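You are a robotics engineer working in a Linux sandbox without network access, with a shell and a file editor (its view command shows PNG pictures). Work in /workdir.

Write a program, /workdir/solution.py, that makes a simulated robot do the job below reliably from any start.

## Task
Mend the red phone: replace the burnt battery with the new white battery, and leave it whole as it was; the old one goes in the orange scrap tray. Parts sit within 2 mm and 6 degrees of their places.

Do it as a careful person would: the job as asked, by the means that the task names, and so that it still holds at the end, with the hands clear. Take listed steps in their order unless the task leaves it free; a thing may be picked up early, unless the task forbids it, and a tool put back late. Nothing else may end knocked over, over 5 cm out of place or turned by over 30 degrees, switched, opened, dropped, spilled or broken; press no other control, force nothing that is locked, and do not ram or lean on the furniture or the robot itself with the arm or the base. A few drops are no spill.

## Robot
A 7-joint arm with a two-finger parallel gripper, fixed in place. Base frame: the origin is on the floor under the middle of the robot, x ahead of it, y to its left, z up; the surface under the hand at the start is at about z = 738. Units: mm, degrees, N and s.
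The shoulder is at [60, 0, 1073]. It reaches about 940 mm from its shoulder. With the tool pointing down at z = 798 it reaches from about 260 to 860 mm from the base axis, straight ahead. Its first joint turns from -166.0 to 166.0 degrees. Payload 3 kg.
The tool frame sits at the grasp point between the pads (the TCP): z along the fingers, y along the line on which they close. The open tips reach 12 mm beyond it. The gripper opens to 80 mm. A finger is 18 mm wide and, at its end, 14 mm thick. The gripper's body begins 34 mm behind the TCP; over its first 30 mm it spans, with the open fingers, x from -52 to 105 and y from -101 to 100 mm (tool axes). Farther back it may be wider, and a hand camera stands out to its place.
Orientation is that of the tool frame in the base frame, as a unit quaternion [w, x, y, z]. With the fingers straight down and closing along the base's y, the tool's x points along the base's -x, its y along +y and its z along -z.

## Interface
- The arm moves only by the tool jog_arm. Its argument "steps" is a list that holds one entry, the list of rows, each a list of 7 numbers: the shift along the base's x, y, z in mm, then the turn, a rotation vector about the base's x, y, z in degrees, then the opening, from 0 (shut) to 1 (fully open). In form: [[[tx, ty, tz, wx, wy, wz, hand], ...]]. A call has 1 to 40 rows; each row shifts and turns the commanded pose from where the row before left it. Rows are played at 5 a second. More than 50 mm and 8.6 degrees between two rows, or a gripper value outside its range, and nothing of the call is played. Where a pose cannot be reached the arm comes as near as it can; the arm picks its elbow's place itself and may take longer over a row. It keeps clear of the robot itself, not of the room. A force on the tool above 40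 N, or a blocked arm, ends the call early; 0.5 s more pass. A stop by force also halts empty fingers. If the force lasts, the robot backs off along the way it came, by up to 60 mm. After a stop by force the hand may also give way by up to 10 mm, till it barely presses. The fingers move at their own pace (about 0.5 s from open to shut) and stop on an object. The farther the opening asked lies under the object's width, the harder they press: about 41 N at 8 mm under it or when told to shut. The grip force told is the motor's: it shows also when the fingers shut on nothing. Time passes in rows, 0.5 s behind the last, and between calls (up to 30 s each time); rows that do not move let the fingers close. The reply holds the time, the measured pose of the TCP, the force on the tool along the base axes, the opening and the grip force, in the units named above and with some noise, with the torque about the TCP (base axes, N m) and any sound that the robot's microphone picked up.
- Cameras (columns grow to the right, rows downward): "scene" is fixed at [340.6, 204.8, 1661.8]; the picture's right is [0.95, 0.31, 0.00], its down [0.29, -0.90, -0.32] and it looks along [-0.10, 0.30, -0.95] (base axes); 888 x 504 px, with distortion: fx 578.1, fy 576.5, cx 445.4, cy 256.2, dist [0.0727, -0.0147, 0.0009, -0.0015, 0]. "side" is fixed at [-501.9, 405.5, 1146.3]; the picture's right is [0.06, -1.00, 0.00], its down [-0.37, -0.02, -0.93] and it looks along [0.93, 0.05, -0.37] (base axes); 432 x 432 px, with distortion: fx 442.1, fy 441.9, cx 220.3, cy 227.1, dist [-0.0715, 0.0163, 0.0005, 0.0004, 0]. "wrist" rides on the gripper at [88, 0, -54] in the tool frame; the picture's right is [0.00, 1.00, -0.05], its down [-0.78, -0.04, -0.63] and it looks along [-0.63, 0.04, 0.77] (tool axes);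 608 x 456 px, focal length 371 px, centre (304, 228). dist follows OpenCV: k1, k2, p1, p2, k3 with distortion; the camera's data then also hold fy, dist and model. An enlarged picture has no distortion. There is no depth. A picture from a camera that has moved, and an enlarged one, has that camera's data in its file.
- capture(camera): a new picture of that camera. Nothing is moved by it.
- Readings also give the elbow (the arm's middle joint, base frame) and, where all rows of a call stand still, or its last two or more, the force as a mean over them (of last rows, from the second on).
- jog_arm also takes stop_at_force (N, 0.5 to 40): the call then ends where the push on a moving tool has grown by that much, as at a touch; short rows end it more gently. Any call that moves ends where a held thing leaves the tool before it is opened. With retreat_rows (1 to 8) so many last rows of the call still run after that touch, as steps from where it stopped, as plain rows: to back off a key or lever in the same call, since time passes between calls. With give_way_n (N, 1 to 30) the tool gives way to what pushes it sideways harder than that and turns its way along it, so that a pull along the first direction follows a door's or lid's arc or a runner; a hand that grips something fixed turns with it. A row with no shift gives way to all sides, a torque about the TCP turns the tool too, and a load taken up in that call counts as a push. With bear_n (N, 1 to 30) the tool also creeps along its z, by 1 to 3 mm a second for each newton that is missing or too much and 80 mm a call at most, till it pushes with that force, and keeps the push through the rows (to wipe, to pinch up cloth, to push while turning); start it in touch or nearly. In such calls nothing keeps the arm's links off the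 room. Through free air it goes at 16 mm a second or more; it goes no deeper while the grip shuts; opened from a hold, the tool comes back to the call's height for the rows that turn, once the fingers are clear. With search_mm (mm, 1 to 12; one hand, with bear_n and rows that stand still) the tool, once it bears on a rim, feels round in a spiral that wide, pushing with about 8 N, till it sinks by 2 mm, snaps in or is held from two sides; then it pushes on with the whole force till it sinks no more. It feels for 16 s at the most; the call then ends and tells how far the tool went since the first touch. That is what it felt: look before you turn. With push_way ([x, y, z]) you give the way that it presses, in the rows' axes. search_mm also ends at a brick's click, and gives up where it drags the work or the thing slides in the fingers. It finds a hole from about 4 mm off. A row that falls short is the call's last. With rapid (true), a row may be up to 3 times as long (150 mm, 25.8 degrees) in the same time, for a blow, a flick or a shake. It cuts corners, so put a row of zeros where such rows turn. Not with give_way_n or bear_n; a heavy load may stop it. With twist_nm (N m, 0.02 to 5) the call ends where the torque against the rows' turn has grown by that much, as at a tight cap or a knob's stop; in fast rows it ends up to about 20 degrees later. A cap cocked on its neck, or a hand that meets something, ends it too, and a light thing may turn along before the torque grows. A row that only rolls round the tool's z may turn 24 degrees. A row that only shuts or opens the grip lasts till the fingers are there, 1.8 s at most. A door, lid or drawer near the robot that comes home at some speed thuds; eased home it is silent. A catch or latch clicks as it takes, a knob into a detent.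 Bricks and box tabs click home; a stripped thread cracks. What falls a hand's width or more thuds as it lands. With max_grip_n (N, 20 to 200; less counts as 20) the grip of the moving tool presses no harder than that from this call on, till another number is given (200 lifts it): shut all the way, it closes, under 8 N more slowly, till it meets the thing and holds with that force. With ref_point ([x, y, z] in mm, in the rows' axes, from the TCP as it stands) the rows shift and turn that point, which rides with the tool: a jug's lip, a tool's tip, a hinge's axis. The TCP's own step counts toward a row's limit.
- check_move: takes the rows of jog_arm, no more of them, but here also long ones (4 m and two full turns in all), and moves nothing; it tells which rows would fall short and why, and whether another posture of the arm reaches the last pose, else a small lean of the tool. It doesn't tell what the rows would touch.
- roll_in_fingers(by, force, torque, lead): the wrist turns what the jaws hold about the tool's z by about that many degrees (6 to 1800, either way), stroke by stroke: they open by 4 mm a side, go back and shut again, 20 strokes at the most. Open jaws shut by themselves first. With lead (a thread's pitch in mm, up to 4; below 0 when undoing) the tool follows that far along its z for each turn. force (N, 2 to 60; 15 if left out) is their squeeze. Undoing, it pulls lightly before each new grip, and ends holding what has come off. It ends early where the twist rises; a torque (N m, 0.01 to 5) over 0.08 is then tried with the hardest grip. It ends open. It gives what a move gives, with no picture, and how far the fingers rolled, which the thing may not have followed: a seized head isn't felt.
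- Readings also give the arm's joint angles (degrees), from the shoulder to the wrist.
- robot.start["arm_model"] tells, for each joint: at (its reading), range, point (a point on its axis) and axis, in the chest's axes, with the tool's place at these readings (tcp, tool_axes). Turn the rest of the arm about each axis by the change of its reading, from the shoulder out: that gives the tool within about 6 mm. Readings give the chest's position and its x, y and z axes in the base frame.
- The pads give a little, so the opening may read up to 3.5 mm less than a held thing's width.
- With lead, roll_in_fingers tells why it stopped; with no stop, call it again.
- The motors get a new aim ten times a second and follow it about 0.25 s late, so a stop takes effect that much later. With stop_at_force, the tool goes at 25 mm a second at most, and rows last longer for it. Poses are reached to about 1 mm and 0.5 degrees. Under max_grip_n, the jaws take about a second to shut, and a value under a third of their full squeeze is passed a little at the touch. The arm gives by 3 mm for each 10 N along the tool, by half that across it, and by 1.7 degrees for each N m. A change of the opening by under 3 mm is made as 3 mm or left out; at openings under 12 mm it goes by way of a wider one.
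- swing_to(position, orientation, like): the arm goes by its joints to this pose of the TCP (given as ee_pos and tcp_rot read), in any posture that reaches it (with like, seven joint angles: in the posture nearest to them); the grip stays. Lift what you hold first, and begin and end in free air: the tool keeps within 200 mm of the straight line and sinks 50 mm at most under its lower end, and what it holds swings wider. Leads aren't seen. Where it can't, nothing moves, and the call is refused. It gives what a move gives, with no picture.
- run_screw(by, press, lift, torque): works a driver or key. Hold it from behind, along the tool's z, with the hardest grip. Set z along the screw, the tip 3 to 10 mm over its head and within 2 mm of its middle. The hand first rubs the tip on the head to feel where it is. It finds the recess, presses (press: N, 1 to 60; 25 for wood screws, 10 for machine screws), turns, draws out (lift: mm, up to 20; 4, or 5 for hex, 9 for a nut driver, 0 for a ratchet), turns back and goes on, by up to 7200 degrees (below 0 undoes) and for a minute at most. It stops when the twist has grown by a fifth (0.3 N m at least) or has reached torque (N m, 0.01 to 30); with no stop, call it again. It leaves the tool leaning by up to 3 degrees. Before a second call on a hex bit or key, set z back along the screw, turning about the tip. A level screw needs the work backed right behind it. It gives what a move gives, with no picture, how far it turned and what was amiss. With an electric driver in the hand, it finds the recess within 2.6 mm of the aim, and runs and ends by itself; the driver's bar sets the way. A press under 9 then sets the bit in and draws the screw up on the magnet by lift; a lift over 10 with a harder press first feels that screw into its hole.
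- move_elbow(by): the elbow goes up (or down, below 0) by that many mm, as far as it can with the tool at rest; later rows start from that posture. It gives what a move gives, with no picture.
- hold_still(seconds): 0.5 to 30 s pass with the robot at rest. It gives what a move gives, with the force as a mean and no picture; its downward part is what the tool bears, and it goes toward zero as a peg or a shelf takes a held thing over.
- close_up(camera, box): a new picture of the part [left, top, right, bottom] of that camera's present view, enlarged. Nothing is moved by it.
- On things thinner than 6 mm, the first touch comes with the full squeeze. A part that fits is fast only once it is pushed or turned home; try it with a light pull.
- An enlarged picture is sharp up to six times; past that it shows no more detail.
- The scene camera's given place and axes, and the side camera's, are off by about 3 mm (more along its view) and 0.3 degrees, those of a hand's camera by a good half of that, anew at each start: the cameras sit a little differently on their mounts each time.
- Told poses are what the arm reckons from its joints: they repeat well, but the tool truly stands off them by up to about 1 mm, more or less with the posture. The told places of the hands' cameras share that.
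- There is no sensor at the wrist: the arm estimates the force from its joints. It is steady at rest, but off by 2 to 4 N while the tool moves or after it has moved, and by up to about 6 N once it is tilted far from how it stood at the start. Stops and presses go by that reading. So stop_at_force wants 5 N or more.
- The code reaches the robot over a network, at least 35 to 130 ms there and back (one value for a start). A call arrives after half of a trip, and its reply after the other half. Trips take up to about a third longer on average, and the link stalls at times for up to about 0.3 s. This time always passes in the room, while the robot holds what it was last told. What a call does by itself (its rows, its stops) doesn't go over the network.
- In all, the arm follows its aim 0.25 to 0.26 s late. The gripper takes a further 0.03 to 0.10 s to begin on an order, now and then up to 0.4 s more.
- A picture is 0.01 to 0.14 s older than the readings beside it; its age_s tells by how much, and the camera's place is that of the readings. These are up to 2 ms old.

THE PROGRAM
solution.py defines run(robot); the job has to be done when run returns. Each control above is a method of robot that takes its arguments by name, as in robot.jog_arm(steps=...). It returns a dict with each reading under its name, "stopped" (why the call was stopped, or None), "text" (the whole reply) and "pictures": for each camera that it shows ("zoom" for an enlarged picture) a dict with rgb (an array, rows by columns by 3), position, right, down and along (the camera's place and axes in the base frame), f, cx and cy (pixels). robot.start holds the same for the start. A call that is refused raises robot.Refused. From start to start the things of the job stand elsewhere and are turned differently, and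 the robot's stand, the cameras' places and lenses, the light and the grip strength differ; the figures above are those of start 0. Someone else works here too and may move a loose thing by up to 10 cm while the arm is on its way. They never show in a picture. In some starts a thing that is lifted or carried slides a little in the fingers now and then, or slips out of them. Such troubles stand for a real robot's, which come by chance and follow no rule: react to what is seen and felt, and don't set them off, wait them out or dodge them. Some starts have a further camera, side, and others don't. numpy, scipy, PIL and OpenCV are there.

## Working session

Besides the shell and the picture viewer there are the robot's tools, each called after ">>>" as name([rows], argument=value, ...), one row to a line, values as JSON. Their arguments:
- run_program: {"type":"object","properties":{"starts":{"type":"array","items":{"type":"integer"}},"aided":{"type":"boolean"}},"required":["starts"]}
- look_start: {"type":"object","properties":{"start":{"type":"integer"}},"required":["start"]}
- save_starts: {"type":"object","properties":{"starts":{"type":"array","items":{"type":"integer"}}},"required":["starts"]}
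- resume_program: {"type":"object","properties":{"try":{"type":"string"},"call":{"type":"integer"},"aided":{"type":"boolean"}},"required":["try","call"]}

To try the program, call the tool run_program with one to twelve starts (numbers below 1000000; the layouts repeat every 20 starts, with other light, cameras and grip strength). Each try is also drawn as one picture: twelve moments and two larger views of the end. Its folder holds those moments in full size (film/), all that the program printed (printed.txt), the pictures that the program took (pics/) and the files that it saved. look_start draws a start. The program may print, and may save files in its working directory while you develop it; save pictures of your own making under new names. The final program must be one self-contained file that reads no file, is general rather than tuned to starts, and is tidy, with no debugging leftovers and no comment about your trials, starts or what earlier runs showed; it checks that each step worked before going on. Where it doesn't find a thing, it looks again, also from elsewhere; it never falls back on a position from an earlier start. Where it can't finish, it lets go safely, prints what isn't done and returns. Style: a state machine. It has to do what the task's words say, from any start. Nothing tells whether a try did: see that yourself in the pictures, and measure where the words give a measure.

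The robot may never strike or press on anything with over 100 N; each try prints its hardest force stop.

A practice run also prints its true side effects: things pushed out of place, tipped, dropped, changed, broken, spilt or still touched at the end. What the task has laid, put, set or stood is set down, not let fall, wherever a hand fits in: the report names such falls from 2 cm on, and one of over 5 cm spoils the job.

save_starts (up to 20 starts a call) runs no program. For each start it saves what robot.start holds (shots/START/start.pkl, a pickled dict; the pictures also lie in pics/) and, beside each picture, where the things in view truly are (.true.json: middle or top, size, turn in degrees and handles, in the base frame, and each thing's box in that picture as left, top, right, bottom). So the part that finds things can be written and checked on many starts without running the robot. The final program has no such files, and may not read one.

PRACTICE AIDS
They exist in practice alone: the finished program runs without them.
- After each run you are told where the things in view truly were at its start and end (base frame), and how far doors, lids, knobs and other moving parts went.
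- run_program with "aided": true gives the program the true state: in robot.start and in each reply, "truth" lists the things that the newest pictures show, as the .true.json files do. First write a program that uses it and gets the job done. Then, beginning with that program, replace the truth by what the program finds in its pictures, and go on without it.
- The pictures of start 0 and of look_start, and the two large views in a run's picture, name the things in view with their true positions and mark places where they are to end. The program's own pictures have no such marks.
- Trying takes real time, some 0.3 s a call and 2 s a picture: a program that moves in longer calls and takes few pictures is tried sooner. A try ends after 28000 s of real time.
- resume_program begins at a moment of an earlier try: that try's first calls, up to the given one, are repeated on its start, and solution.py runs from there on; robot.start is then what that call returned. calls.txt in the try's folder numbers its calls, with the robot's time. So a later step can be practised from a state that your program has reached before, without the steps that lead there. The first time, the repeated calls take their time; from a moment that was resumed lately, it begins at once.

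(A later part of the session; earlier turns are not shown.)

View /tmp/m.png

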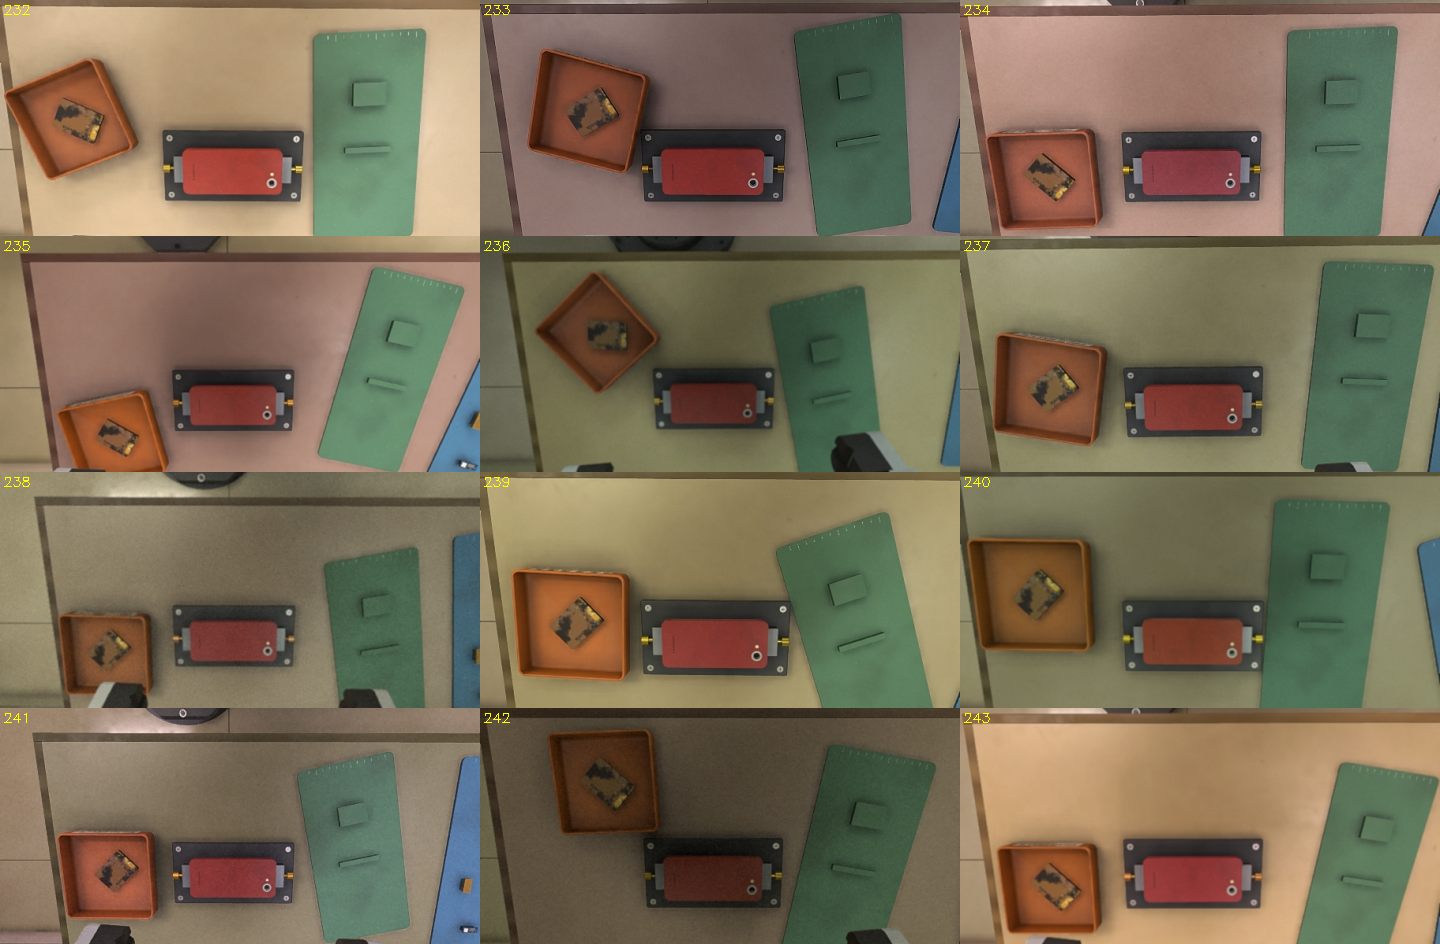

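View /workdir/runs/068_start237/film.png

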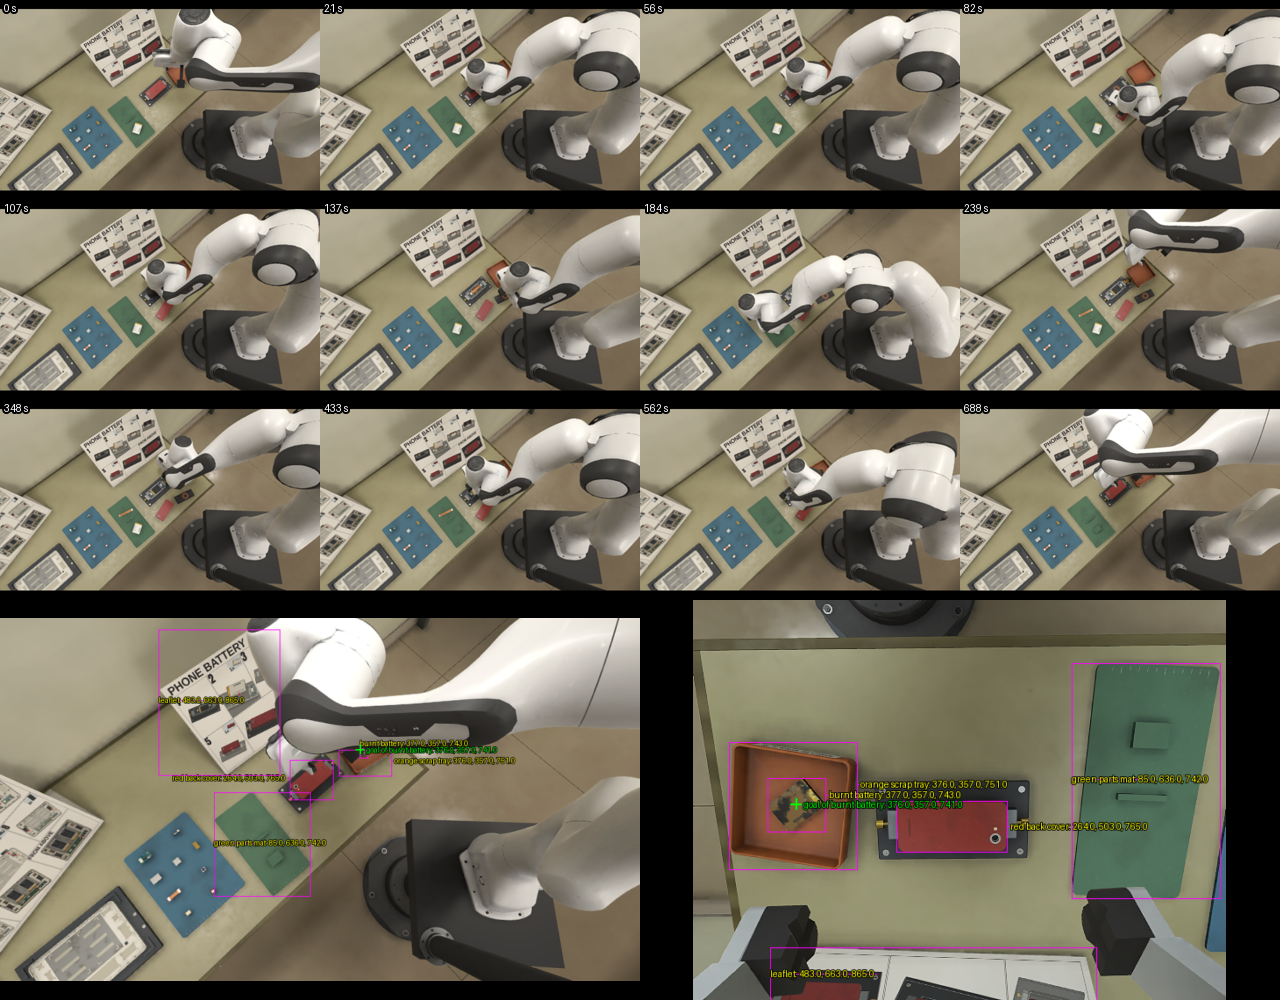

